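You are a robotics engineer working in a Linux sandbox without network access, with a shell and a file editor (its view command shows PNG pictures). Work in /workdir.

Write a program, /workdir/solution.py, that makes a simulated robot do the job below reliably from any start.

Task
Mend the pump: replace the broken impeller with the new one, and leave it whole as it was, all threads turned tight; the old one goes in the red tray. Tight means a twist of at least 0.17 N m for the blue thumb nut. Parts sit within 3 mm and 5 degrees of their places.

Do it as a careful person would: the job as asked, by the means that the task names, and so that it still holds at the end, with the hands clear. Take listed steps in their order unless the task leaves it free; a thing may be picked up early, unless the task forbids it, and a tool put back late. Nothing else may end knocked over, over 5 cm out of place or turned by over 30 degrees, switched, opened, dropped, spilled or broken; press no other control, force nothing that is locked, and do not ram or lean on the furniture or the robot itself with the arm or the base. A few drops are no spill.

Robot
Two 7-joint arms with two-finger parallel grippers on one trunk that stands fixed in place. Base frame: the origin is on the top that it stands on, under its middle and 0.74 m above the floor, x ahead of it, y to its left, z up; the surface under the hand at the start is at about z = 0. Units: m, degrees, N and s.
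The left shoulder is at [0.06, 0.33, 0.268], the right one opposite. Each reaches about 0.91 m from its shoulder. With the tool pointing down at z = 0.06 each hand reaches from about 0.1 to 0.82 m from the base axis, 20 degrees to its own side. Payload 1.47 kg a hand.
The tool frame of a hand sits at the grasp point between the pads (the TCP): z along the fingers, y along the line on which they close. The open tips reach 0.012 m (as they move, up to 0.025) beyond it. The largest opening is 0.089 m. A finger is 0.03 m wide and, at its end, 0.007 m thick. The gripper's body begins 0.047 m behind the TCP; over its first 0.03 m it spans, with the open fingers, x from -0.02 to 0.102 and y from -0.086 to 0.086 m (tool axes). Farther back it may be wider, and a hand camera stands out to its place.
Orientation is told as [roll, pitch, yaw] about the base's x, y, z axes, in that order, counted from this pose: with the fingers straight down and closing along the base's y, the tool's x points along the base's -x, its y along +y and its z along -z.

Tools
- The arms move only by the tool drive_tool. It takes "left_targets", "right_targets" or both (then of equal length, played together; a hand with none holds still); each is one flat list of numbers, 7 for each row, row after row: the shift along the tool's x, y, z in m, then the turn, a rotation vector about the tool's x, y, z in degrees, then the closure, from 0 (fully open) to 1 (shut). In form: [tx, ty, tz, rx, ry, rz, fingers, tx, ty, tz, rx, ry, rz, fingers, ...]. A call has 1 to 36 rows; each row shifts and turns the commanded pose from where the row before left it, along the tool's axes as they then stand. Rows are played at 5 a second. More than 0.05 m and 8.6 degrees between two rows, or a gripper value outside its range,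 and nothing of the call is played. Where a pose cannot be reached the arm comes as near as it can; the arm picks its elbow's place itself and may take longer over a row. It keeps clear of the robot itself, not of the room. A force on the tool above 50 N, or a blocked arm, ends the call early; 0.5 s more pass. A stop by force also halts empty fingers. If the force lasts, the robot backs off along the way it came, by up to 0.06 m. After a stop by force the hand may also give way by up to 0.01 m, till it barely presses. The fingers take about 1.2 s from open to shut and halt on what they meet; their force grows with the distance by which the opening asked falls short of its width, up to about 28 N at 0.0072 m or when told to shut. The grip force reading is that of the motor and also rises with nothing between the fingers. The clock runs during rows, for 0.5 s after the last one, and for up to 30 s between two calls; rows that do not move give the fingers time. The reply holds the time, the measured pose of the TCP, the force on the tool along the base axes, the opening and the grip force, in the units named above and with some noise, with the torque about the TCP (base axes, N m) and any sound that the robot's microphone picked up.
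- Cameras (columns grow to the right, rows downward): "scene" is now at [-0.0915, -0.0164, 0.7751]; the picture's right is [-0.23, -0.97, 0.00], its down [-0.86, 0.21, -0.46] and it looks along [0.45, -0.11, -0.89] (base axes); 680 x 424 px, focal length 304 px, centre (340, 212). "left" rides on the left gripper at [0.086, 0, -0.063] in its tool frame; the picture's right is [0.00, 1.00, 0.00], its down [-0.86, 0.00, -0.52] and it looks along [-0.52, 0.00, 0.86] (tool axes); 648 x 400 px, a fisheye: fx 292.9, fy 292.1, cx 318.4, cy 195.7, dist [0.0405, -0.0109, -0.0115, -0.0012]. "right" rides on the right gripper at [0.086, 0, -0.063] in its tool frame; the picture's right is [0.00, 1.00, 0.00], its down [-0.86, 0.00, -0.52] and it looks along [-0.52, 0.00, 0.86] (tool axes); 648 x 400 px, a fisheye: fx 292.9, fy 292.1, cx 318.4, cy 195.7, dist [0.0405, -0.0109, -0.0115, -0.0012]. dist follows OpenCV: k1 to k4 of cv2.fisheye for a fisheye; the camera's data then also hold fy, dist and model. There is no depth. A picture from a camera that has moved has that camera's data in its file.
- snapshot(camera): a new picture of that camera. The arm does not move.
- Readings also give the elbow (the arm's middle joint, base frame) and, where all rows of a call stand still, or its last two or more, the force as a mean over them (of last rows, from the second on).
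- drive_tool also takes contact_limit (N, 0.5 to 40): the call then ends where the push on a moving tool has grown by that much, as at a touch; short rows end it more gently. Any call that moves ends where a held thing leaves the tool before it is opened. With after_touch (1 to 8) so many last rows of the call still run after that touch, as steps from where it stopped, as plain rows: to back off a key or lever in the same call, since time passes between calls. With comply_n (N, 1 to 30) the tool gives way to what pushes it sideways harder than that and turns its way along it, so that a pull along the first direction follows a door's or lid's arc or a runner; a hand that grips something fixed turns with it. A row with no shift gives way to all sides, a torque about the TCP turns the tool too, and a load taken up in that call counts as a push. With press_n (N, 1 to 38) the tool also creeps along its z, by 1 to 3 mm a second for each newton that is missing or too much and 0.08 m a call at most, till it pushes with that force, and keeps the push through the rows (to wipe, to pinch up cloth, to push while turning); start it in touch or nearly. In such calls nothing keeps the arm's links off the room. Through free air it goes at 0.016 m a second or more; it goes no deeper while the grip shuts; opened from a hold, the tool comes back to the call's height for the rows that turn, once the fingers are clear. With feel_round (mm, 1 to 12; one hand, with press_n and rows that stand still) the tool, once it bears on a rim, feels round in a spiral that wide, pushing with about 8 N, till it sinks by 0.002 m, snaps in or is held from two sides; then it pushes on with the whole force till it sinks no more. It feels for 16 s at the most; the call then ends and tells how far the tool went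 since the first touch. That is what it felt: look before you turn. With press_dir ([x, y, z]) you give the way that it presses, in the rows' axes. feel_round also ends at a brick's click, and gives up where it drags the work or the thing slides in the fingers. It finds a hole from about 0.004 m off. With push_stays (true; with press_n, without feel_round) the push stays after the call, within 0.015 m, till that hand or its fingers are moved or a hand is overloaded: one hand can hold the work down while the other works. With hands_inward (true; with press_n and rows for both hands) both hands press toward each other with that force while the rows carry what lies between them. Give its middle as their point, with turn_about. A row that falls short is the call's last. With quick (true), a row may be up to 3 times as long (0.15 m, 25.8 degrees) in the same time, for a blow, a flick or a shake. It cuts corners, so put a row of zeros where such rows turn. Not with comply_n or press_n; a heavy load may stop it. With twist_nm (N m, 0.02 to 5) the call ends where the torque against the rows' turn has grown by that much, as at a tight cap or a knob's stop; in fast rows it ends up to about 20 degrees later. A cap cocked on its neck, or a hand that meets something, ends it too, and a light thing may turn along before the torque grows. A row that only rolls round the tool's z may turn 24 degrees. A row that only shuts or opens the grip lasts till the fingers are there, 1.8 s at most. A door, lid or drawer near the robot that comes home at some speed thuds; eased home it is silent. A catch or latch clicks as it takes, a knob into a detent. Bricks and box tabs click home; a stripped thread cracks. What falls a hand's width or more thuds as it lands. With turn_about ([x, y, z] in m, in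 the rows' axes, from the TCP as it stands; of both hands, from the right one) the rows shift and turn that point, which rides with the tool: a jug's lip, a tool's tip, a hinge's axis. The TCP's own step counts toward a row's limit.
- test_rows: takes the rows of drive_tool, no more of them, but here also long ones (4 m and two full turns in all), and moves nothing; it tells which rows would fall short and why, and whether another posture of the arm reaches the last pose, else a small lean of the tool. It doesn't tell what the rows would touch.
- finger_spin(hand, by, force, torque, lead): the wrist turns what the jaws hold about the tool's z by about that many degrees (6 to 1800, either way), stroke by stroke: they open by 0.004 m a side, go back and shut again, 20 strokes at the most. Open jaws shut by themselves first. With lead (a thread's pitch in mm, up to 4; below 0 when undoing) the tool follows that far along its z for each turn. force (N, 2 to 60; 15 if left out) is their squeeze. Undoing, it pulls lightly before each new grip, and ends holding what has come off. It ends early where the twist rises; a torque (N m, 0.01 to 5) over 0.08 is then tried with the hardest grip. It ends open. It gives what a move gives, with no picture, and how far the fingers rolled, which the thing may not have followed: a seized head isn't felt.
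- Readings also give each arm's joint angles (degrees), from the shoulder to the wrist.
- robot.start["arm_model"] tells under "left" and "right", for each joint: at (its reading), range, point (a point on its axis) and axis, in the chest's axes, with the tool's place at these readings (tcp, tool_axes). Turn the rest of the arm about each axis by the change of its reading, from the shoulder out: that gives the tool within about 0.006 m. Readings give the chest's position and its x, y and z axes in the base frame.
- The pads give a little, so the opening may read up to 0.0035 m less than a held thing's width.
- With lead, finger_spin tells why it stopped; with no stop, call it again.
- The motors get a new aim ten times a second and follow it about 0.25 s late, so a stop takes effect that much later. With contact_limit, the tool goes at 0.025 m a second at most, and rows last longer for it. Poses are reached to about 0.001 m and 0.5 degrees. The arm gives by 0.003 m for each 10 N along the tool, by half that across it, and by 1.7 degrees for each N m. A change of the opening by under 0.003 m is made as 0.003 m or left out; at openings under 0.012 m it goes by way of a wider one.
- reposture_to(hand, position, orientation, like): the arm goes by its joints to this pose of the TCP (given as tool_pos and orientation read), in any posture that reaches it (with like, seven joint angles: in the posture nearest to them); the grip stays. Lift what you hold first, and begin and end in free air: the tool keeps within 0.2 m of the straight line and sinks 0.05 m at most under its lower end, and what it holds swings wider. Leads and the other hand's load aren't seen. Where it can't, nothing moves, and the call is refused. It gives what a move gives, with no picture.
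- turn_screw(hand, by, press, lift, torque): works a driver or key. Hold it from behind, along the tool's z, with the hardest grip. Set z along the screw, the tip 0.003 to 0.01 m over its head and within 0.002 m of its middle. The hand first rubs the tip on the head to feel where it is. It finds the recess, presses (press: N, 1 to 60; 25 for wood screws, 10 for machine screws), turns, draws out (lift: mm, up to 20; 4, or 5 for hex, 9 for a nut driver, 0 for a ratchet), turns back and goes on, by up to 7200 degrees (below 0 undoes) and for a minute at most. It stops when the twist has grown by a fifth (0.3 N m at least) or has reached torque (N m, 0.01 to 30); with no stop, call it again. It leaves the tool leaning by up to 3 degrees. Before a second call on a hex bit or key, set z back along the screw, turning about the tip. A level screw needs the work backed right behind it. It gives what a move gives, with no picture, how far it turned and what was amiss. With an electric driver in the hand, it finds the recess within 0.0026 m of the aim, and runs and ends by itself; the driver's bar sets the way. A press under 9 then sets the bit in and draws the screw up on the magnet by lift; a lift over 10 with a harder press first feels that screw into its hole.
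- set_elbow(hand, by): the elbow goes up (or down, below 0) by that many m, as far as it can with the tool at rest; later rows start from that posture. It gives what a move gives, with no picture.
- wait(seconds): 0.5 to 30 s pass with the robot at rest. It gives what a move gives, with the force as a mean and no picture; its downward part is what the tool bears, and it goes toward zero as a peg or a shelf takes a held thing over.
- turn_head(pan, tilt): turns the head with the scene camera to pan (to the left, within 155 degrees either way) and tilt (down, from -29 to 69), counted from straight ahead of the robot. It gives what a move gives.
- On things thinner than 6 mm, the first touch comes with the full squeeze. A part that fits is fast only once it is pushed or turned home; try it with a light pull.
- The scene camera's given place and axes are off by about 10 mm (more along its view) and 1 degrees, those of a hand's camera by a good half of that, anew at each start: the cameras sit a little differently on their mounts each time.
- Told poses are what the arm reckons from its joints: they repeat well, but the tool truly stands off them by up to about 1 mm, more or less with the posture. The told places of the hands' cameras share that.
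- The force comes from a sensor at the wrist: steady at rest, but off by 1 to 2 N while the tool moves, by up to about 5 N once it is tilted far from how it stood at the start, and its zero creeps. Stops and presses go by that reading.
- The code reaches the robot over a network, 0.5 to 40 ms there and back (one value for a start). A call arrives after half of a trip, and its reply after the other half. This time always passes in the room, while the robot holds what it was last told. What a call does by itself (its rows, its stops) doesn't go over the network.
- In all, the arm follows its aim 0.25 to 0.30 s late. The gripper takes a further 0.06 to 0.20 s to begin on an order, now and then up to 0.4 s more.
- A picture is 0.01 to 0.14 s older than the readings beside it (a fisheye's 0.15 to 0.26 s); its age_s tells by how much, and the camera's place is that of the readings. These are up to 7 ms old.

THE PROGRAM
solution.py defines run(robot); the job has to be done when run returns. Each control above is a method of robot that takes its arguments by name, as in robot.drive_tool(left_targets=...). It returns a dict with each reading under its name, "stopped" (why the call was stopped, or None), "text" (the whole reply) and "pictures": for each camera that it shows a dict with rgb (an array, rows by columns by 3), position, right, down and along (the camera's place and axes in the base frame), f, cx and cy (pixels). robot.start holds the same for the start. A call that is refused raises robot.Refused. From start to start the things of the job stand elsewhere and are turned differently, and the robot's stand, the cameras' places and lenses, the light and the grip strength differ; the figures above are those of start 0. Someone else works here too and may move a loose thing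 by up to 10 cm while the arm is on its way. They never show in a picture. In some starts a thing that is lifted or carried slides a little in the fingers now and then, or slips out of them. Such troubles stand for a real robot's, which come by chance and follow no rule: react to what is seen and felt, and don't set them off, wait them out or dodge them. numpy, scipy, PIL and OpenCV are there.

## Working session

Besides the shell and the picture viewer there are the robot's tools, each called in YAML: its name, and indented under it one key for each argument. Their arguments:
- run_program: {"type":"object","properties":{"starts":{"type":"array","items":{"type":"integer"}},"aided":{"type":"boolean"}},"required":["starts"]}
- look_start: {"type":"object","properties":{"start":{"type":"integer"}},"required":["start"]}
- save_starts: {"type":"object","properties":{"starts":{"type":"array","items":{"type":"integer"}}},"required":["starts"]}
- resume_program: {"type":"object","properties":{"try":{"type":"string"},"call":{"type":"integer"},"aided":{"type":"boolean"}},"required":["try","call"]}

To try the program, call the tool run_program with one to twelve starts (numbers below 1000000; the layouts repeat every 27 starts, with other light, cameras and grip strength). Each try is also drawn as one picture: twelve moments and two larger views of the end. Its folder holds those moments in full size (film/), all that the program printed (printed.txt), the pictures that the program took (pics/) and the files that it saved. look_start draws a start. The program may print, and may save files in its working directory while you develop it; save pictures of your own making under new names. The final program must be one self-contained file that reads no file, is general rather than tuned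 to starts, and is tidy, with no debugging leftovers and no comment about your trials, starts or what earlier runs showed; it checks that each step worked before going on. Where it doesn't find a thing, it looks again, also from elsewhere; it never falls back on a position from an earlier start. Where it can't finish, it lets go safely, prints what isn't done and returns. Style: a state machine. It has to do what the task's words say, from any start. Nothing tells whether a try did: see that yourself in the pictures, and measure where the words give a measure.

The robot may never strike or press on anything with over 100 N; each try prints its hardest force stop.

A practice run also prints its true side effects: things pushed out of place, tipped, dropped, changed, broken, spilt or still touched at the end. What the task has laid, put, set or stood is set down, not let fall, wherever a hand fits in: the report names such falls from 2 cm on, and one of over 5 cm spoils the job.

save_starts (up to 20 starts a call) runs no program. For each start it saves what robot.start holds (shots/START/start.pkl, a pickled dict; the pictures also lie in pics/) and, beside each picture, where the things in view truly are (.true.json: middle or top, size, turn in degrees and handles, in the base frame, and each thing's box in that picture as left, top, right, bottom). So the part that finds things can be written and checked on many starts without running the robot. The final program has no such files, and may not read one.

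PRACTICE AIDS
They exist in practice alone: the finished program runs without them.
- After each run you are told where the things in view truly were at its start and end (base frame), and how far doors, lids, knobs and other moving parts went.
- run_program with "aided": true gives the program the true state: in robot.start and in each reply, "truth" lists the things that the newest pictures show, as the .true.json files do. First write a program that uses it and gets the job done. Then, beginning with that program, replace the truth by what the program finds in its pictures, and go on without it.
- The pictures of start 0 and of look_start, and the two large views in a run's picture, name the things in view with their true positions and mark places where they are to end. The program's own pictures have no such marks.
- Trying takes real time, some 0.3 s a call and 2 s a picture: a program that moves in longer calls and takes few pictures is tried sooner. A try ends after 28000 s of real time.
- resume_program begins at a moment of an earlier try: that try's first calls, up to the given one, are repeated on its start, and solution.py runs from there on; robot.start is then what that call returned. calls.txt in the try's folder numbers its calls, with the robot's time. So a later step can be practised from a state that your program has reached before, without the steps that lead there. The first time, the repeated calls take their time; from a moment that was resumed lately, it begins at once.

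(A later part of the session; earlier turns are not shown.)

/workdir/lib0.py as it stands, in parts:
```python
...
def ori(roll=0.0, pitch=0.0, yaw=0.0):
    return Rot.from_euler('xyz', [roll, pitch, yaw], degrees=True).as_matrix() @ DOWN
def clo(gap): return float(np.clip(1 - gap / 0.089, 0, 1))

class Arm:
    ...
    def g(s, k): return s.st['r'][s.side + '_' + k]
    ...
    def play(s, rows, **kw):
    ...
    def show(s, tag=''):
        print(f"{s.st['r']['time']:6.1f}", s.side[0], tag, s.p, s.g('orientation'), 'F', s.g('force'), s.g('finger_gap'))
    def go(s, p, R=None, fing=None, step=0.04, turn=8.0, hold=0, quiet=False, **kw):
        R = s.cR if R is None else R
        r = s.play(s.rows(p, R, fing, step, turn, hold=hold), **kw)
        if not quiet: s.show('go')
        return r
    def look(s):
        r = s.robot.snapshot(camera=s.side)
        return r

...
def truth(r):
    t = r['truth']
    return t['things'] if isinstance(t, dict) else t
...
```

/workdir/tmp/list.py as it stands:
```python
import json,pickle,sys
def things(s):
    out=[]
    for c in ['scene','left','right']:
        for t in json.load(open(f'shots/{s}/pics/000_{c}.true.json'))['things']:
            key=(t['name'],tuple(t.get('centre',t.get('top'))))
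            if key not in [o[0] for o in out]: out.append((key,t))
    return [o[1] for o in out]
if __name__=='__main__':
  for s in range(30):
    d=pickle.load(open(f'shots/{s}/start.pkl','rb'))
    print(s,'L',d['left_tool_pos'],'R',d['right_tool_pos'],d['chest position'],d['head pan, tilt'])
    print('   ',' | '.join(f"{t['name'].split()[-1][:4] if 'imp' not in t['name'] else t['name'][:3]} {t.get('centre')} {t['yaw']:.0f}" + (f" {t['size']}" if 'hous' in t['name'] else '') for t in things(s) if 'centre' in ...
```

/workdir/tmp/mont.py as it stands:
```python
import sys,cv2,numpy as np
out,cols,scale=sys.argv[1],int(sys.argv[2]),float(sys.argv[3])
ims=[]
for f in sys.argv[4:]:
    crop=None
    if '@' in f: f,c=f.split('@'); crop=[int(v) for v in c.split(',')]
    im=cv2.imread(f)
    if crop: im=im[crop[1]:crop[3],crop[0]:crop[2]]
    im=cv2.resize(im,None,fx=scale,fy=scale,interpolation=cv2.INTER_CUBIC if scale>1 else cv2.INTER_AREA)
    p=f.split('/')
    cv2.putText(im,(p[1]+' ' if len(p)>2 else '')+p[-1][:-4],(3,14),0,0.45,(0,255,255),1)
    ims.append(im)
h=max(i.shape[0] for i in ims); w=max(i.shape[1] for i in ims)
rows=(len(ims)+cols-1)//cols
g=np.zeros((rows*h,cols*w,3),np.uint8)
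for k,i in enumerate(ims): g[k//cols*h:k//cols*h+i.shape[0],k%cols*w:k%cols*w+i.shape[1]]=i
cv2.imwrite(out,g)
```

run_program:
  starts: [0,7,9,12,13,14,15,22,24,26,27,34]
  aided: true

```text
start 0: the program ran to its end; ended at 31 s after 23 calls; force stops 0; side effects: none; picture: runs/011_start0/film.png
truly, at the start (base frame, m): new impeller middle [0.352, -0.229, 0.012], turned -42.0 degrees; pump housing middle [0.26, 0.053, 0.103], turned -90.0 degrees; blue thumb nut middle [0.26, -0.003, 0.113], turned -90.0 degrees; blue thumb nut middle [0.303, 0.081, 0.113], turned -90.0 degrees; blue thumb nut middle [0.217, 0.08, 0.113], turned -90.0 degrees; broken impeller middle [0.26, 0.05, 0.086], turned -90.0 degrees; red tray inside top [0.317, -0.353, 0.004], turned -84.0 degrees; pump leaflet middle [0.526, -0.242, 0.133], turned -98.0 degrees; red tray middle [0.317, -0.353, 0.013], turned -84.0 degrees
truly, at the end (base frame, m): new impeller middle [0.256, -0.118, 0.012], turned -39.0 degrees; pump housing middle [0.26, 0.053, 0.103], turned -90.0 degrees; blue thumb nut middle [0.26, -0.003, 0.113], turned -90.0 degrees; blue thumb nut middle [0.303, 0.081, 0.113], turned -90.0 degrees; blue thumb nut middle [0.217, 0.08, 0.113], turned -90.0 degrees; broken impeller middle [0.26, 0.05, 0.086], turned -90.0 degrees; red tray inside top [0.317, -0.353, 0.004], turned -84.0 degrees; red tray middle [0.317, -0.353, 0.013], turned -84.0 degrees; pump leaflet middle [0.526, -0.242, 0.133], turned -98.0 degrees
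  12.8 r go [ 0.3517 -0.2294  0.0292] [-0.1, -0.1, -42.2] F [0.2, -0.1, 0.2] 0.042
grip [ 0.1  0.5 17.2  0.2  0. ] 27.3
stopped stopped in row 7 (right hand): the held thing left the tool; the commanded pose is now the measured one
  leg 6 t 26.4 rel [ 10.5   3.7 185.8   3.2   2. ] gap 0.0288 at [ 0.2598 -0.1299  0.1999]
    [0.256, -0.118, 0.012] 0
    [0.256, -0.118, 0.012] 0
    [0.256, -0.118, 0.012] 0

start 7: the program ran to its end; ended at 48 s after 28 calls; force stops 0; side effects: none; picture: runs/011_start7/film.png
truly, at the start (base frame, m): new impeller middle [0.355, -0.254, 0.012], turned 81.0 degrees; pump housing middle [0.147, -0.062, 0.103], turned -45.0 degrees; blue thumb nut middle [0.186, -0.101, 0.113], turned -45.0 degrees; blue thumb nut middle [0.158, -0.011, 0.113], turned -45.0 degrees; blue thumb nut middle [0.096, -0.073, 0.113], turned -45.0 degrees; broken impeller middle [0.148, -0.064, 0.086], turned -45.0 degrees; red tray inside top [0.403, -0.424, 0.004], turned -27.0 degrees; pump leaflet middle [0.538, -0.084, 0.133], turned -27.0 degrees; red tray middle [0.403, -0.424, 0.013], turned -27.0 degrees
truly, at the end (base frame, m): new impeller middle [0.355, -0.254, 0.012], turned 81.0 degrees; pump housing middle [0.147, -0.062, 0.103], turned -45.0 degrees; blue thumb nut middle [0.186, -0.101, 0.113], turned -45.0 degrees; blue thumb nut middle [0.158, -0.011, 0.113], turned -45.0 degrees; blue thumb nut middle [0.096, -0.073, 0.113], turned -45.0 degrees; broken impeller middle [0.148, -0.064, 0.086], turned -45.0 degrees; red tray inside top [0.403, -0.424, 0.004], turned -27.0 degrees; red tray middle [0.403, -0.424, 0.013], turned -27.0 degrees; pump leaflet middle [0.538, -0.084, 0.133], turned -27.0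 degrees; pencil case middle [0.079, 0.468, 0.03], turned -38.0 degrees
SHORT ["left joints allow a turn about the tool's z of: [80.0, -360.0]"]
  11.8 r go [ 0.3541 -0.254   0.0289] [0.0, 0.1, -9.0] F [0.2, 0.0, 0.3] 0.0421
grip [-0.9  0.1 16.9  0.   0. ] 26.7
SHORT ["right hand out of reach, approached as far as the arm can: row 7 (row 7: the arm would meet the robot's body; short by 0.009 m and 0.0 degrees)", "right joints allow a turn about the tool's z of: [0.0, -360.0]"]
SHORT ["right hand out of reach, approached as far as the arm can: row 7 (row 7: the arm would meet the robot's body; short by 0.007 m and 0.0 degrees)", "right joints allow a turn about the tool's z of: [0.0, -360.0]"]
SHORT ["right hand out of reach, approached as far as the arm can: row 7 (row 7: the arm would meet the robot's body; short by 0.007 m and 0.0 degrees)", "right joints allow a turn about the tool's z of: [0.0, -360.0]"]
SHORT ["right hand out of reach, approached as far as the arm can: row 7 (row 7: the arm would meet the robot's body; short by 0.007 m and 0.0 degrees)", "right joints allow a turn about the tool's z of: [0.0, -360.0]"]

start 9: the program ran to its end; ended at 45 s after 28 calls; force stops 0; side effects: none; picture: runs/011_start9/film.png
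truly, at the start (base frame, m): new impeller middle [0.321, -0.197, 0.012], turned -154.0 degrees; pump housing middle [0.147, -0.062, 0.103], turned -45.0 degrees; blue thumb nut middle [0.186, -0.101, 0.113], turned -45.0 degrees; blue thumb nut middle [0.158, -0.011, 0.113], turned -45.0 degrees; blue thumb nut middle [0.096, -0.073, 0.113], turned -45.0 degrees; broken impeller middle [0.148, -0.064, 0.086], turned -45.0 degrees; red tray inside top [0.339, -0.44, 0.004], turned -80.0 degrees; pump leaflet middle [0.473, -0.002, 0.133], turned -33.0 degrees; red tray middle [0.339, -0.44, 0.013], turned -80.0 degrees
truly, at the end (base frame, m): new impeller middle [0.32, -0.196, 0.012], turned -154.0 degrees; pump housing middle [0.147, -0.062, 0.103], turned -45.0 degrees; blue thumb nut middle [0.186, -0.101, 0.113], turned -45.0 degrees; blue thumb nut middle [0.158, -0.011, 0.113], turned -45.0 degrees; blue thumb nut middle [0.096, -0.073, 0.113], turned -45.0 degrees; broken impeller middle [0.148, -0.064, 0.086], turned -45.0 degrees; red tray inside top [0.339, -0.44, 0.004], turned -80.0 degrees; pump leaflet middle [0.473, -0.002, 0.133], turned -33.0 degrees; red tray middle [0.339, -0.44, 0.013], turned -80.0 degrees; pencil case middle [0.079, 0.468, 0.03], turned -38.0 degrees
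SHORT ["left joints allow a turn about the tool's z of: [80.0, -360.0]"]
  11.9 r go [ 0.3205 -0.1966  0.0291] [0.1, 0.0, 26.0] F [-0.1, 0.0, 0.5] 0.042
grip [-0.3 -0.6 17.1  0.   0. ] 27.6

start 12: the program ran to its end; ended at 40 s after 28 calls; force stops 0; side effects: none; picture: runs/011_start12/film.png
truly, at the start (base frame, m): new impeller middle [0.371, -0.205, 0.012], turned -110.0 degrees; pump housing middle [0.147, -0.062, 0.103], turned -45.0 degrees; blue thumb nut middle [0.186, -0.101, 0.113], turned -45.0 degrees; blue thumb nut middle [0.158, -0.011, 0.113], turned -45.0 degrees; blue thumb nut middle [0.096, -0.073, 0.113], turned -45.0 degrees; broken impeller middle [0.148, -0.064, 0.086], turned -45.0 degrees; red tray inside top [0.371, -0.371, 0.004], turned 45.0 degrees; pump leaflet middle [0.496, -0.006, 0.133], turned -57.0 degrees; red tray middle [0.371, -0.371, 0.013], turned 45.0 degrees
truly, at the end (base frame, m): new impeller middle [0.371, -0.206, 0.012], turned -110.0 degrees; pump housing middle [0.147, -0.062, 0.103], turned -45.0 degrees; blue thumb nut middle [0.186, -0.101, 0.113], turned -45.0 degrees; blue thumb nut middle [0.158, -0.011, 0.113], turned -45.0 degrees; blue thumb nut middle [0.096, -0.073, 0.113], turned -45.0 degrees; broken impeller middle [0.148, -0.064, 0.086], turned -45.0 degrees; red tray inside top [0.371, -0.371, 0.004], turned 45.0 degrees; red tray middle [0.371, -0.371, 0.013], turned 45.0 degrees; pump leaflet middle [0.496, -0.006, 0.133], turned -57.0 degrees; pencil case middle [0.079, 0.468, 0.03], turned -38.0 degrees
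SHORT ["left joints allow a turn about the tool's z of: [80.0, -360.0]"]
  13.6 r go [ 0.3709 -0.2053  0.0288] [0.1, 0.0, -20.1] F [0.2, 0.1, 0.7] 0.042
grip [-0.3 -0.7 16.8  0.1  0. ] 27.1
SHORT ["right hand out of reach, approached as far as the arm can: row 1 (row 1: the arm would meet the robot's body; short by 0.017 m and 0.0 degrees)", "right joints allow a turn about the tool's z of: [0.0, -360.0]"]
SHORT ["right hand out of reach, approached as far as the arm can: row 1 (row 1: the arm would meet the robot's body; short by 0.018 m and 0.0 degrees)", "right joints allow a turn about the tool's z of: [0.0, -360.0]"]
SHORT ["right hand out of reach, approached as far as the arm can: row 1 (row 1: the arm would meet the robot's body; short by 0.018 m and 0.0 degrees)", "right joints allow a turn about the tool's z of: [0.0, -360.0]"]
SHORT ["right hand out of reach, approached as far as the arm can: row 1 (row 1: the arm would meet the robot's body; short by 0.017 m and 0.0 degrees)", "right joints allow a turn about the tool's z of: [0.0, -360.0]"]

start 13: the program ran to its end; ended at 39 s after 28 calls; force stops 0; side effects: none; picture: runs/011_start13/film.png
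truly, at the start (base frame, m): new impeller middle [0.249, -0.147, 0.012], turned 2.0 degrees; pump housing middle [0.21, 0.103, 0.103], turned -90.0 degrees; blue thumb nut middle [0.21, 0.047, 0.113], turned -90.0 degrees; blue thumb nut middle [0.253, 0.13, 0.113], turned -90.0 degrees; blue thumb nut middle [0.167, 0.13, 0.113], turned -90.0 degrees; broken impeller middle [0.21, 0.1, 0.086], turned -90.0 degrees; red tray inside top [0.085, -0.16, 0.004], turned -125.0 degrees; pump leaflet middle [0.484, -0.016, 0.133], turned -91.0 degrees
truly, at the end (base frame, m): new impeller middle [0.249, -0.147, 0.012], turned 2.0 degrees; pump housing middle [0.21, 0.103, 0.103], turned -90.0 degrees; blue thumb nut middle [0.21, 0.047, 0.113], turned -90.0 degrees; blue thumb nut middle [0.253, 0.13, 0.113], turned -90.0 degrees; blue thumb nut middle [0.167, 0.13, 0.113], turned -90.0 degrees; broken impeller middle [0.21, 0.1, 0.086], turned -90.0 degrees; red tray inside top [0.085, -0.16, 0.004], turned -125.0 degrees; red tray middle [0.085, -0.16, 0.013], turned -125.0 degrees; pump leaflet middle [0.484, -0.016, 0.133], turned -91.0 degrees
  10.6 r go [ 0.2491 -0.1472  0.0288] [-0.1, -0.2, 2.2] F [0.0, -0.1, 0.5] 0.042
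grip [ 0.2  0.2 16.8 -0.2  0. ] 26.7

start 14: the program ran to its end; ended at 46 s after 28 calls; force stops 0; side effects: none; picture: runs/011_start14/film.png
truly, at the start (base frame, m): new impeller middle [0.334, -0.053, 0.012], turned 98.0 degrees; pump housing middle [0.26, 0.103, 0.103], turned -90.0 degrees; blue thumb nut middle [0.26, 0.047, 0.113], turned -90.0 degrees; blue thumb nut middle [0.303, 0.131, 0.113], turned -90.0 degrees; blue thumb nut middle [0.217, 0.13, 0.113], turned -90.0 degrees; broken impeller middle [0.26, 0.1, 0.086], turned -90.0 degrees; red tray inside top [0.229, -0.241, 0.004], turned 25.0 degrees; pump leaflet middle [0.545, -0.166, 0.133], turned -71.0 degrees; red tray middle [0.229, -0.241, 0.013], turned 25.0 degrees
truly, at the end (base frame, m): new impeller middle [0.334, -0.053, 0.012], turned 98.0 degrees; pump housing middle [0.26, 0.103, 0.103], turned -90.0 degrees; blue thumb nut middle [0.26, 0.047, 0.113], turned -90.0 degrees; blue thumb nut middle [0.303, 0.131, 0.113], turned -90.0 degrees; blue thumb nut middle [0.217, 0.13, 0.113], turned -90.0 degrees; broken impeller middle [0.26, 0.1, 0.086], turned -90.0 degrees; red tray inside top [0.229, -0.241, 0.004], turned 25.0 degrees; pump leaflet middle [0.545, -0.166, 0.133], turned -71.0 degrees; red tray middle [0.229, -0.241, 0.013], turned 25.0 degrees
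  10.6 r go [ 0.3342 -0.0531  0.0289] [-0.1, 0.1, 8.2] F [-0.3, 0.2, 0.3] 0.0421
grip [ 0.   1.1 16.9 -0.2  0. ] 27.2

start 15: the program ran to its end; ended at 49 s after 28 calls; force stops 0; side effects: none; picture: runs/011_start15/film.png
truly, at the start (base frame, m): new impeller middle [0.322, -0.245, 0.012], turned 176.0 degrees; pump housing middle [0.21, 0.003, 0.103], turned -90.0 degrees; blue thumb nut middle [0.21, -0.053, 0.113], turned -90.0 degrees; blue thumb nut middle [0.253, 0.03, 0.113], turned -90.0 degrees; blue thumb nut middle [0.167, 0.03, 0.113], turned -90.0 degrees; broken impeller middle [0.21, 0.0, 0.086], turned -90.0 degrees; red tray inside top [0.083, -0.184, 0.004], turned -93.0 degrees; pump leaflet middle [0.548, -0.215, 0.133], turned -88.0 degrees
truly, at the end (base frame, m): new impeller middle [0.322, -0.245, 0.012], turned 176.0 degrees; pump housing middle [0.21, 0.003, 0.103], turned -90.0 degrees; blue thumb nut middle [0.21, -0.053, 0.113], turned -90.0 degrees; blue thumb nut middle [0.253, 0.03, 0.113], turned -90.0 degrees; blue thumb nut middle [0.167, 0.03, 0.113], turned -90.0 degrees; broken impeller middle [0.21, 0.0, 0.086], turned -90.0 degrees; red tray inside top [0.083, -0.184, 0.004], turned -93.0 degrees; pump leaflet middle [0.548, -0.215, 0.133], turned -88.0 degrees; red tray middle [0.083, -0.184, 0.013], turned -93.0 degrees; pencil case middle [0.536, 0.425, 0.03], turned -83.0 degrees
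  11.7 r go [ 0.322  -0.2443  0.0285] [-0.1, 0.2, -3.8] F [0.3, 0.1, 0.4] 0.042
grip [-0.1 -0.7 16.5 -0.2  0. ] 27.6

start 22: the program ran to its end; ended at 42 s after 28 calls; force stops 0; side effects: none; picture: runs/011_start22/film.png
truly, at the start (base frame, m): new impeller middle [0.28, -0.207, 0.012], turned -46.0 degrees; pump housing middle [0.21, -0.047, 0.103], turned -90.0 degrees; blue thumb nut middle [0.21, -0.103, 0.113], turned -90.0 degrees; blue thumb nut middle [0.253, -0.02, 0.113], turned -90.0 degrees; blue thumb nut middle [0.167, -0.02, 0.113], turned -90.0 degrees; broken impeller middle [0.21, -0.05, 0.086], turned -90.0 degrees; red tray inside top [0.289, -0.34, 0.004], turned 149.0 degrees; pump leaflet middle [0.538, -0.294, 0.133], turned -95.0 degrees; red tray middle [0.289, -0.34, 0.013], turned 149.0 degrees
truly, at the end (base frame, m): new impeller middle [0.28, -0.207, 0.012], turned -46.0 degrees; pump housing middle [0.21, -0.047, 0.103], turned -90.0 degrees; blue thumb nut middle [0.21, -0.103, 0.113], turned -90.0 degrees; blue thumb nut middle [0.253, -0.02, 0.113], turned -90.0 degrees; blue thumb nut middle [0.167, -0.02, 0.113], turned -90.0 degrees; broken impeller middle [0.21, -0.05, 0.086], turned -90.0 degrees; red tray inside top [0.289, -0.34, 0.004], turned 149.0 degrees; red tray middle [0.289, -0.34, 0.013], turned 149.0 degrees; pump leaflet middle [0.538, -0.294, 0.133], turned -95.0 degrees; pencil case middle [0.536, 0.375, 0.03], turned -83.0 degrees
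  11.6 r go [ 0.2795 -0.2075  0.0287] [0.1, 0.1, 44.0] F [0.0, -0.1, 0.2] 0.0422
grip [-0.7 -0.  16.7  0.   0. ] 27.3

start 24: the program ran to its end; ended at 21 s after 19 calls; force stops 0; side effects: none; picture: runs/011_start24/film.png
truly, at the start (base frame, m): new impeller middle [0.398, 0.018, 0.012], turned 7.0 degrees; pump housing middle [0.26, 0.053, 0.103], turned -90.0 degrees; blue thumb nut middle [0.26, -0.003, 0.113], turned -90.0 degrees; blue thumb nut middle [0.303, 0.081, 0.113], turned -90.0 degrees; blue thumb nut middle [0.217, 0.08, 0.113], turned -90.0 degrees; broken impeller middle [0.26, 0.05, 0.086], turned -90.0 degrees; red tray inside top [0.273, -0.413, 0.004], turned -83.0 degrees; pump leaflet middle [0.517, -0.248, 0.133], turned -83.0 degrees; red tray middle [0.273, -0.413, 0.013], turned -83.0 degrees
truly, at the end (base frame, m): new impeller middle [0.305, -0.09, 0.012], turned -21.0 degrees; pump housing middle [0.26, 0.053, 0.103], turned -90.0 degrees; blue thumb nut middle [0.26, -0.003, 0.113], turned -90.0 degrees; blue thumb nut middle [0.303, 0.081, 0.113], turned -90.0 degrees; blue thumb nut middle [0.217, 0.08, 0.113], turned -90.0 degrees; broken impeller middle [0.26, 0.05, 0.086], turned -90.0 degrees; red tray inside top [0.273, -0.413, 0.004], turned -83.0 degrees; pump leaflet middle [0.517, -0.248, 0.133], turned -83.0 degrees; red tray middle [0.273, -0.413, 0.013], turned -83.0 degrees
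  10.9 r go [0.3977 0.0175 0.0287] [0.0, 0.2, 7.1] F [0.1, -0.1, 0.0] 0.042
grip [-0.4  0.5 16.7 -0.1  0. ] 27.2
stopped stopped in row 10 (right hand): the held thing left the tool; the commanded pose is now the measured one
  leg 2 t 16.3 rel [-28.4  15.9 188.1 -28.1   0. ] gap 0.0199 at [ 0.2785 -0.11    0.2   ]
    [0.305, -0.09, 0.012] 0
    [0.305, -0.09, 0.012] 0
    [0.305, -0.09, 0.012] 0

start 26: the program ran to its end; ended at 49 s after 28 calls; force stops 0; side effects: none; picture: runs/011_start26/film.png
truly, at the start (base frame, m): new impeller middle [0.372, -0.018, 0.012], turned -62.0 degrees; pump housing middle [0.26, 0.053, 0.103], turned -90.0 degrees; blue thumb nut middle [0.26, -0.003, 0.113], turned -90.0 degrees; blue thumb nut middle [0.303, 0.081, 0.113], turned -90.0 degrees; blue thumb nut middle [0.217, 0.08, 0.113], turned -90.0 degrees; broken impeller middle [0.26, 0.05, 0.086], turned -90.0 degrees; red tray inside top [0.23, -0.249, 0.004], turned -84.0 degrees; pump leaflet middle [0.551, -0.213, 0.133], turned -82.0 degrees; red tray middle [0.23, -0.249, 0.013], turned -84.0 degrees
truly, at the end (base frame, m): new impeller middle [0.372, -0.018, 0.012], turned -62.0 degrees; pump housing middle [0.26, 0.053, 0.103], turned -90.0 degrees; blue thumb nut middle [0.26, -0.003, 0.113], turned -90.0 degrees; blue thumb nut middle [0.303, 0.081, 0.113], turned -90.0 degrees; blue thumb nut middle [0.217, 0.08, 0.113], turned -90.0 degrees; broken impeller middle [0.26, 0.05, 0.086], turned -90.0 degrees; red tray inside top [0.23, -0.249, 0.004], turned -84.0 degrees; pump leaflet middle [0.551, -0.213, 0.133], turned -82.0 degrees; red tray middle [0.23, -0.249, 0.013], turned -84.0 degrees
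  10.9 r go [ 0.3718 -0.0186  0.0284] [0.1, -0.1, 28.1] F [-0.2, 0.2, 0.2] 0.042
grip [ 0.  -0.5 16.4 -0.1  0. ] 26.9

start 27: the program ran to its end; ended at 10 s after 7 calls; force stops 0; side effects: none; picture: runs/011_start27/film.png
truly, at the start (base frame, m): new impeller middle [0.352, -0.229, 0.012], turned -42.0 degrees; pump housing middle [0.26, 0.053, 0.103], turned -90.0 degrees; blue thumb nut middle [0.26, -0.003, 0.113], turned -90.0 degrees; blue thumb nut middle [0.303, 0.08, 0.113], turned -90.0 degrees; blue thumb nut middle [0.217, 0.08, 0.113], turned -90.0 degrees; broken impeller middle [0.26, 0.05, 0.086], turned -90.0 degrees; red tray inside top [0.317, -0.353, 0.004], turned -84.0 degrees; pump leaflet middle [0.526, -0.242, 0.133], turned -98.0 degrees; red tray middle [0.317, -0.353, 0.013], turned -84.0 degrees
truly, at the end (base frame, m): new impeller middle [0.373, -0.149, 0.012], turned -45.0 degrees; pump housing middle [0.26, 0.053, 0.103], turned -90.0 degrees; blue thumb nut middle [0.26, -0.003, 0.113], turned -90.0 degrees; blue thumb nut middle [0.303, 0.08, 0.113], turned -90.0 degrees; blue thumb nut middle [0.217, 0.08, 0.113], turned -90.0 degrees; broken impeller middle [0.26, 0.05, 0.086], turned -90.0 degrees; red tray inside top [0.317, -0.353, 0.004], turned -84.0 degrees; red tray middle [0.317, -0.353, 0.013], turned -84.0 degrees; pump leaflet middle [0.526, -0.242, 0.133], turned -98.0 degrees
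MOVED late [ 0.352 -0.229  0.012] [ 0.373 -0.149  0.012] -45.0

start 34: the program ran to its end; ended at 47 s after 28 calls; force stops 0; side effects: none; picture: runs/011_start34/film.png
truly, at the start (base frame, m): new impeller middle [0.355, -0.254, 0.012], turned 81.0 degrees; pump housing middle [0.147, -0.062, 0.103], turned -45.0 degrees; blue thumb nut middle [0.186, -0.101, 0.113], turned -45.0 degrees; blue thumb nut middle [0.158, -0.011, 0.113], turned -45.0 degrees; blue thumb nut middle [0.096, -0.073, 0.113], turned -45.0 degrees; broken impeller middle [0.148, -0.064, 0.086], turned -45.0 degrees; red tray inside top [0.403, -0.424, 0.004], turned -27.0 degrees; pump leaflet middle [0.538, -0.084, 0.133], turned -27.0 degrees; red tray middle [0.403, -0.424, 0.013], turned -27.0 degrees
truly, at the end (base frame, m): new impeller middle [0.357, -0.254, 0.012], turned 81.0 degrees; pump housing middle [0.147, -0.062, 0.103], turned -45.0 degrees; blue thumb nut middle [0.186, -0.101, 0.113], turned -45.0 degrees; blue thumb nut middle [0.158, -0.011, 0.113], turned -45.0 degrees; blue thumb nut middle [0.096, -0.073, 0.113], turned -45.0 degrees; broken impeller middle [0.148, -0.064, 0.086], turned -45.0 degrees; red tray inside top [0.403, -0.424, 0.004], turned -27.0 degrees; red tray middle [0.403, -0.424, 0.013], turned -27.0 degrees; pump leaflet middle [0.538, -0.084, 0.133], turned -27.0 degrees; pencil case middle [0.079, 0.468, 0.03], turned -38.0 degrees
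SHORT ["left joints allow a turn about the tool's z of: [80.0, -360.0]"]
  12.0 r go [ 0.3544 -0.2537  0.0293] [0.0, -0.1, -9.0] F [-0.1, 0.1, 0.1] 0.042
grip [-0.6 -0.2 17.3  0.   0. ] 27.3
SHORT ["right hand out of reach, approached as far as the arm can: row 7 (row 7: the arm would meet the robot's body; short by 0.009 m and 0.0 degrees)", "right joints allow a turn about the tool's z of: [0.0, -360.0]"]
SHORT ["right hand out of reach, approached as far as the arm can: row 7 (row 7: the arm would meet the robot's body; short by 0.007 m and 0.0 degrees)", "right joints allow a turn about the tool's z of: [0.0, -360.0]"]
SHORT ["right hand out of reach, approached as far as the arm can: row 7 (row 7: the arm would meet the robot's body; short by 0.007 m and 0.0 degrees)", "right joints allow a turn about the tool's z of: [0.0, -360.0]"]
SHORT ["right hand out of reach, approached as far as the arm can: row 7 (row 7: the arm would meet the robot's body; short by 0.007 m and 0.0 degrees)", "right joints allow a turn about the tool's z of: [0.0, -360.0]"]
```

```bash
cd /workdir
cat > body.py <<'E'

def run(robot):
    st = {'r': robot.start}
    L, R = Arm(robot, 'left', st), Arm(robot, 'right', st)
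    q = dict(quiet=True)
    def nuts(): return [t for t in truth(st['r']) if 'nut' in t['name']]
    L.go([0.3, 0.40, 0.40], ori(0, 0, 0), **q)
    x, y = 0.26, -0.0025
    R.go([x, y, 0.3], ori(0, 0, -60), fing=clo(0.036), **q)
    R.go([x, y, 0.18], **q)
    R.play([[0, 0, 0, 0, 0, (140 - R.g('joint angles')[6]) / 10, R.fing]] * 10); R.look()
    z = 0.1325
    R.go([x, y, z], step=0.015, hold=2, **q)
    for i in range(12):
        R.play([[0, 0, 0, 0, 0, 0, 1.0]] + [[0, 0, -0.001 * 24 / 360, 0, 0, -24, 1.0]] * 12)
        z += 12 * 24 / 360 * 0.001
        if i >= 7:
            R.go([x, y, z + 0.002], hold=2, quiet=True); R.show('pull')
            if R.g('force')[2] > -2: break
            R.go([x, y, z], quiet=True)
        R.play([[0, 0, 0, 0, 0, 0, clo(0.034)]] + [[0, 0, 0, 0, 0, 24, clo(0.034)]] * 12)
    print(R.g('joint angles'))
    R.go([x, y, 0.152], step=0.01, **q)
    R.play([[0, 0, 0, 0, 0, 24, 1.0]] * 4)
    def me():
        c = [t for t in nuts() if min(np.hypot(t['centre'][0] - a, t['centre'][1] - 0.08) for a in (0.217, 0.303)) > 0.005]
        return c[0] if c else None
    def rel():
        t = me()
        if t is None: return np.full(4, 999.0)
        return np.r_[R.R.T @ (np.array(t['centre']) - R.p) * 1000, t['tilt']]
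    R.look(); last = rel(); print('grip', np.round(last, 1))
    R.go([0.26, -0.1, 0.152], step=0.02, **q)
    t0 = st['r']['time']; slips = 0
    for i in range(90):
        fing = 1.0 if slips % 2 == 0 else clo(0.022)
        p = [[0.26, -0.1, 0.035], [0.26, -0.1, 0.15]][i % 2]
        r = R.go(p, fing=fing, step=0.015, **q)
        now = rel()
        if np.abs(now - last).max() > 1.6 or r['stopped']:
            print('  leg', i, 't', round(r['time'] - t0, 1), 'rel', np.round(now, 1), 'gap', R.g('finger_gap'), 'at', R.p, fing); last = now
        if r['stopped']:
            slips += 1
            R.go([0.26, -0.1, 0.25], fing=clo(0.05), **q); R.look()
            st['r'] = robot.wait(seconds=2.0); t = me(); print('   lies', t and (t['centre'], t['tilt']))
            if t is None or t['tilt'] > 5 or t['centre'][2] > 0.02 or np.hypot(t['centre'][0] - 0.26, t['centre'][1] - 0.05) < 0.1: return
            R.go([*t['centre'][:2], 0.2], **q); R.go([*t['centre'][:2], 0.028], hold=1, **q); R.go(R.cp, fing=1.0, **q); R.look(); last = rel()
    R.go([0.26, -0.1, 0.029], step=0.02, **q)
    R.go(R.cp, fing=clo(0.056), **q)
    R.go([0.26, -0.1, 0.2], **q)
E
cat lib0.py body.py > solution.py
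```

```text
(no output)
```

run_program:
  starts: [0,24,26,1]
  aided: true

```text
start 0: the program ran to its end; ended at 216 s after 92 calls; force stops 0; side effects: none; picture: runs/012_start0/film.png
truly, at the start (base frame, m): new impeller middle [0.352, -0.229, 0.012], turned -42.0 degrees; pump housing middle [0.26, 0.053, 0.103], turned -90.0 degrees; blue thumb nut middle [0.26, -0.003, 0.113], turned -90.0 degrees; blue thumb nut middle [0.303, 0.081, 0.113], turned -90.0 degrees; blue thumb nut middle [0.217, 0.08, 0.113], turned -90.0 degrees; broken impeller middle [0.26, 0.05, 0.086], turned -90.0 degrees; red tray inside top [0.317, -0.353, 0.004], turned -84.0 degrees; pump leaflet middle [0.526, -0.242, 0.133], turned -98.0 degrees; red tray middle [0.317, -0.353, 0.013], turned -84.0 degrees
truly, at the end (base frame, m): 
  70.2 r pull [ 0.26   -0.0029  0.1431] [0.0, -0.1, 29.7] F [0.0, -0.1, -0.3] 0.0249
[73.8, -9.9, -15.1, 142.3, -3.7, 47.2, -148.2]
grip [ 0.5  0.2 23.   0. ]
stopped stopped in row 6 (right hand): the held thing left the tool; the commanded pose is now the measured one
  leg 62 t 137.3 rel [-132.1  -13.6   65.6  176. ] gap 0.0 at [ 0.2609 -0.1003  0.0743] 1.0
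   lies None

start 24: the program ran to its end; ended at 228 s after 101 calls; force stops 0; side effects: none; picture: runs/012_start24/film.png
truly, at the start (base frame, m): new impeller middle [0.398, 0.018, 0.012], turned 7.0 degrees; pump housing middle [0.26, 0.053, 0.103], turned -90.0 degrees; blue thumb nut middle [0.26, -0.003, 0.113], turned -90.0 degrees; blue thumb nut middle [0.303, 0.081, 0.113], turned -90.0 degrees; blue thumb nut middle [0.217, 0.08, 0.113], turned -90.0 degrees; broken impeller middle [0.26, 0.05, 0.086], turned -90.0 degrees; red tray inside top [0.273, -0.413, 0.004], turned -83.0 degrees; pump leaflet middle [0.517, -0.248, 0.133], turned -83.0 degrees; red tray middle [0.273, -0.413, 0.013], turned -83.0 degrees
truly, at the end (base frame, m): 
  66.1 r pull [ 0.2598 -0.0027  0.1437] [0.1, -0.1, 26.4] F [-0.1, -0.1, 0.0] 0.0248
[57.8, -9.7, 0.8, 142.3, 0.2, 47.2, -148.0]
grip [-0.4 -0.1 22.1  0. ]
stopped stopped in row 8 (right hand): the held thing left the tool; the commanded pose is now the measured one
  leg 71 t 154.0 rel [ 74.8 -46.9 145.2 180. ] gap 0.0 at [ 0.2599 -0.0999  0.1532] 1.0
   lies None

start 26: the program ran to its end; ended at 92 s after 37 calls; force stops 0; side effects: none; picture: runs/012_start26/film.png
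truly, at the start (base frame, m): new impeller middle [0.372, -0.018, 0.012], turned -62.0 degrees; pump housing middle [0.26, 0.053, 0.103], turned -90.0 degrees; blue thumb nut middle [0.26, -0.003, 0.113], turned -90.0 degrees; blue thumb nut middle [0.303, 0.081, 0.113], turned -90.0 degrees; blue thumb nut middle [0.217, 0.08, 0.113], turned -90.0 degrees; broken impeller middle [0.26, 0.05, 0.086], turned -90.0 degrees; red tray inside top [0.23, -0.249, 0.004], turned -84.0 degrees; pump leaflet middle [0.551, -0.213, 0.133], turned -82.0 degrees; red tray middle [0.23, -0.249, 0.013], turned -84.0 degrees
truly, at the end (base frame, m): new impeller middle [0.372, -0.018, 0.012], turned -62.0 degrees; pump housing middle [0.26, 0.053, 0.103], turned -90.0 degrees; blue thumb nut middle [0.291, -0.125, 0.008], turned 159.0 degrees; blue thumb nut middle [0.303, 0.081, 0.113], turned -90.0 degrees; blue thumb nut middle [0.217, 0.08, 0.113], turned -90.0 degrees; broken impeller middle [0.26, 0.05, 0.086], turned -90.0 degrees; red tray inside top [0.23, -0.249, 0.004], turned -84.0 degrees; red tray middle [0.23, -0.249, 0.013], turned -84.0 degrees; pump leaflet middle [0.551, -0.213, 0.133], turned -82.0 degrees
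  68.0 r pull [ 0.2597 -0.0026  0.1441] [0.0, -0.1, 26.0] F [0.1, 0.0, -0.2] 0.0249
[54.8, -9.6, 3.7, 142.2, 0.8, 47.4, -147.9]
grip [-1.  -0.3 22.2  0. ]
stopped stopped in row 5 (right hand): the held thing left the tool; the commanded pose is now the measured one
  leg 7 t 16.0 rel [-34.4  20.   88.  180. ] gap 0.0 at [ 0.2603 -0.0997  0.096 ] 1.0
   lies ([0.291, -0.125, 0.008], 180)

start 1: the program ran to its end; ended at 211 s after 91 calls; force stops 0; side effects: none; picture: runs/012_start1/film.png
truly, at the start (base frame, m): new impeller middle [0.206, -0.24, 0.012], turned 46.0 degrees; pump housing middle [0.26, 0.053, 0.103], turned -90.0 degrees; blue thumb nut middle [0.26, -0.003, 0.113], turned -90.0 degrees; blue thumb nut middle [0.303, 0.081, 0.113], turned -90.0 degrees; blue thumb nut middle [0.217, 0.08, 0.113], turned -90.0 degrees; broken impeller middle [0.26, 0.05, 0.086], turned -90.0 degrees; red tray inside top [0.247, -0.373, 0.004], turned -72.0 degrees; pump leaflet middle [0.465, -0.267, 0.133], turned -93.0 degrees; red tray middle [0.247, -0.373, 0.013], turned -72.0 degrees
truly, at the end (base frame, m): new impeller middle [0.206, -0.24, 0.012], turned 46.0 degrees; pump housing middle [0.26, 0.053, 0.103], turned -90.0 degrees; blue thumb nut middle [0.311, -0.298, 0.013], turned -51.0 degrees; blue thumb nut middle [0.303, 0.081, 0.113], turned -90.0 degrees; blue thumb nut middle [0.217, 0.08, 0.113], turned -90.0 degrees; broken impeller middle [0.26, 0.05, 0.086], turned -90.0 degrees; red tray inside top [0.247, -0.373, 0.004], turned -72.0 degrees; pump leaflet middle [0.465, -0.267, 0.133], turned -93.0 degrees; red tray middle [0.247, -0.373, 0.013], turned -72.0 degrees
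  69.7 r pull [ 0.2597 -0.0024  0.1443] [0.1, -0.1, 29.2] F [0.3, 0.1, -0.6] 0.0248
[68.5, -9.8, -9.8, 142.2, -2.3, 47.3, -148.9]
grip [ 0.2  0.  22.3  0. ]
stopped stopped in row 8 (right hand): the held thing left the tool; the commanded pose is now the measured one
  leg 61 t 134.2 rel [ 27.2 -77.7 142.8  34. ] gap 0.0 at [ 0.2598 -0.0994  0.154 ] 1.0
   lies ([0.311, -0.298, 0.013], 90)
```

```bash
cd /workdir; cat > body.py <<'E'

def run(robot):
    st = {'r': robot.start}
    L, R = Arm(robot, 'left', st), Arm(robot, 'right', st)
    q = dict(quiet=True)
    def nuts(): return [t for t in truth(st['r']) if 'nut' in t['name']]
    L.go([0.3, 0.40, 0.40], ori(0, 0, 0), **q)
    studs = [(0.26, -0.0025), (0.303, 0.0803), (0.217, 0.0803)]
    var = int(abs(robot.start['right_tool_pos'][0]) * 1e4) % 3
    for k, (x, y) in enumerate(studs):
        deep, fing = [(0.0, clo(0.0228)), (0.004, 1.0), (0.004, clo(0.0228))][(k + var) % 3]
        R.go([x, y, 0.25], ori(0, 0, -110), fing=clo(0.036), **q)
        R.go([x, y, 0.18], **q)
        R.play([[0, 0, 0, 0, 0, (140 - R.g('joint angles')[6]) / 10, R.fing]] * 10)
        z = 0.1325
        R.go([x, y, z], step=0.015, hold=2, **q)
        for i in range(9):
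            R.play([[0, 0, 0, 0, 0, 0, 1.0]] + [[0, 0, -0.001 * 24 / 360, 0, 0, -24, 1.0]] * 12)
            z += 12 * 24 / 360 * 0.001
            R.play([[0, 0, 0, 0, 0, 0, clo(0.034)]] + [[0, 0, 0, 0, 0, 24, clo(0.034)]] * (12 if i < 8 else 6))
        R.go([x, y, 0.1385 - deep], **q)
        R.go(R.cp, fing=fing, hold=1, **q)
        R.go([x, y, 0.162], step=0.01, **q)
        def me():
            c = sorted(nuts(), key=lambda t: np.linalg.norm(np.array(t['centre']) - R.p + [0, 0, 0.02]))
            return c[0] if c else None
        def rel():
            t = me()
            if t is None: return np.full(4, 999.0)
            return np.r_[R.R.T @ (np.array(t['centre']) - R.p) * 1000, t['tilt']]
        R.look(); last = rel(); print('grip', deep, round(fing, 2), np.round(last, 1), R.g('grip_force'), R.g('finger_gap'))
        P = [(0.22, -0.12), (0.40, 0.1), (0.22, 0.22)][k]
        t0 = st['r']['time']
        r = R.go([*P, 0.162], step=0.02, **q)
        for i in range(110):
            if not r['stopped']:
                r = R.go([*P, [0.04, 0.15][i % 2]], step=0.015, **q)
            now = rel()
            if np.abs(now - last).max() > 1.6 or r['stopped']:
                print('  t', round(r['time'] - t0, 1), 'rel', np.round(now).astype(int), 'gap', R.g('finger_gap'), 'z', R.p[2]); last = now
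            if r['stopped'] or abs(now[2]) > 35:
                st['r'] = robot.wait(seconds=2.0); t = me(); print('   lies', t and (np.round(np.array(t['centre']) - [*P, 0], 3), t['tilt']))
                break
        else:
            print('  kept', round(r['time'] - t0))
            R.go([*P, 0.029], step=0.02, **q)
            R.go(R.cp, fing=clo(0.056), **q)
        R.go([*P, 0.25], **q)
E
cat lib0.py body.py > solution.py
```

```text
(no output)
```

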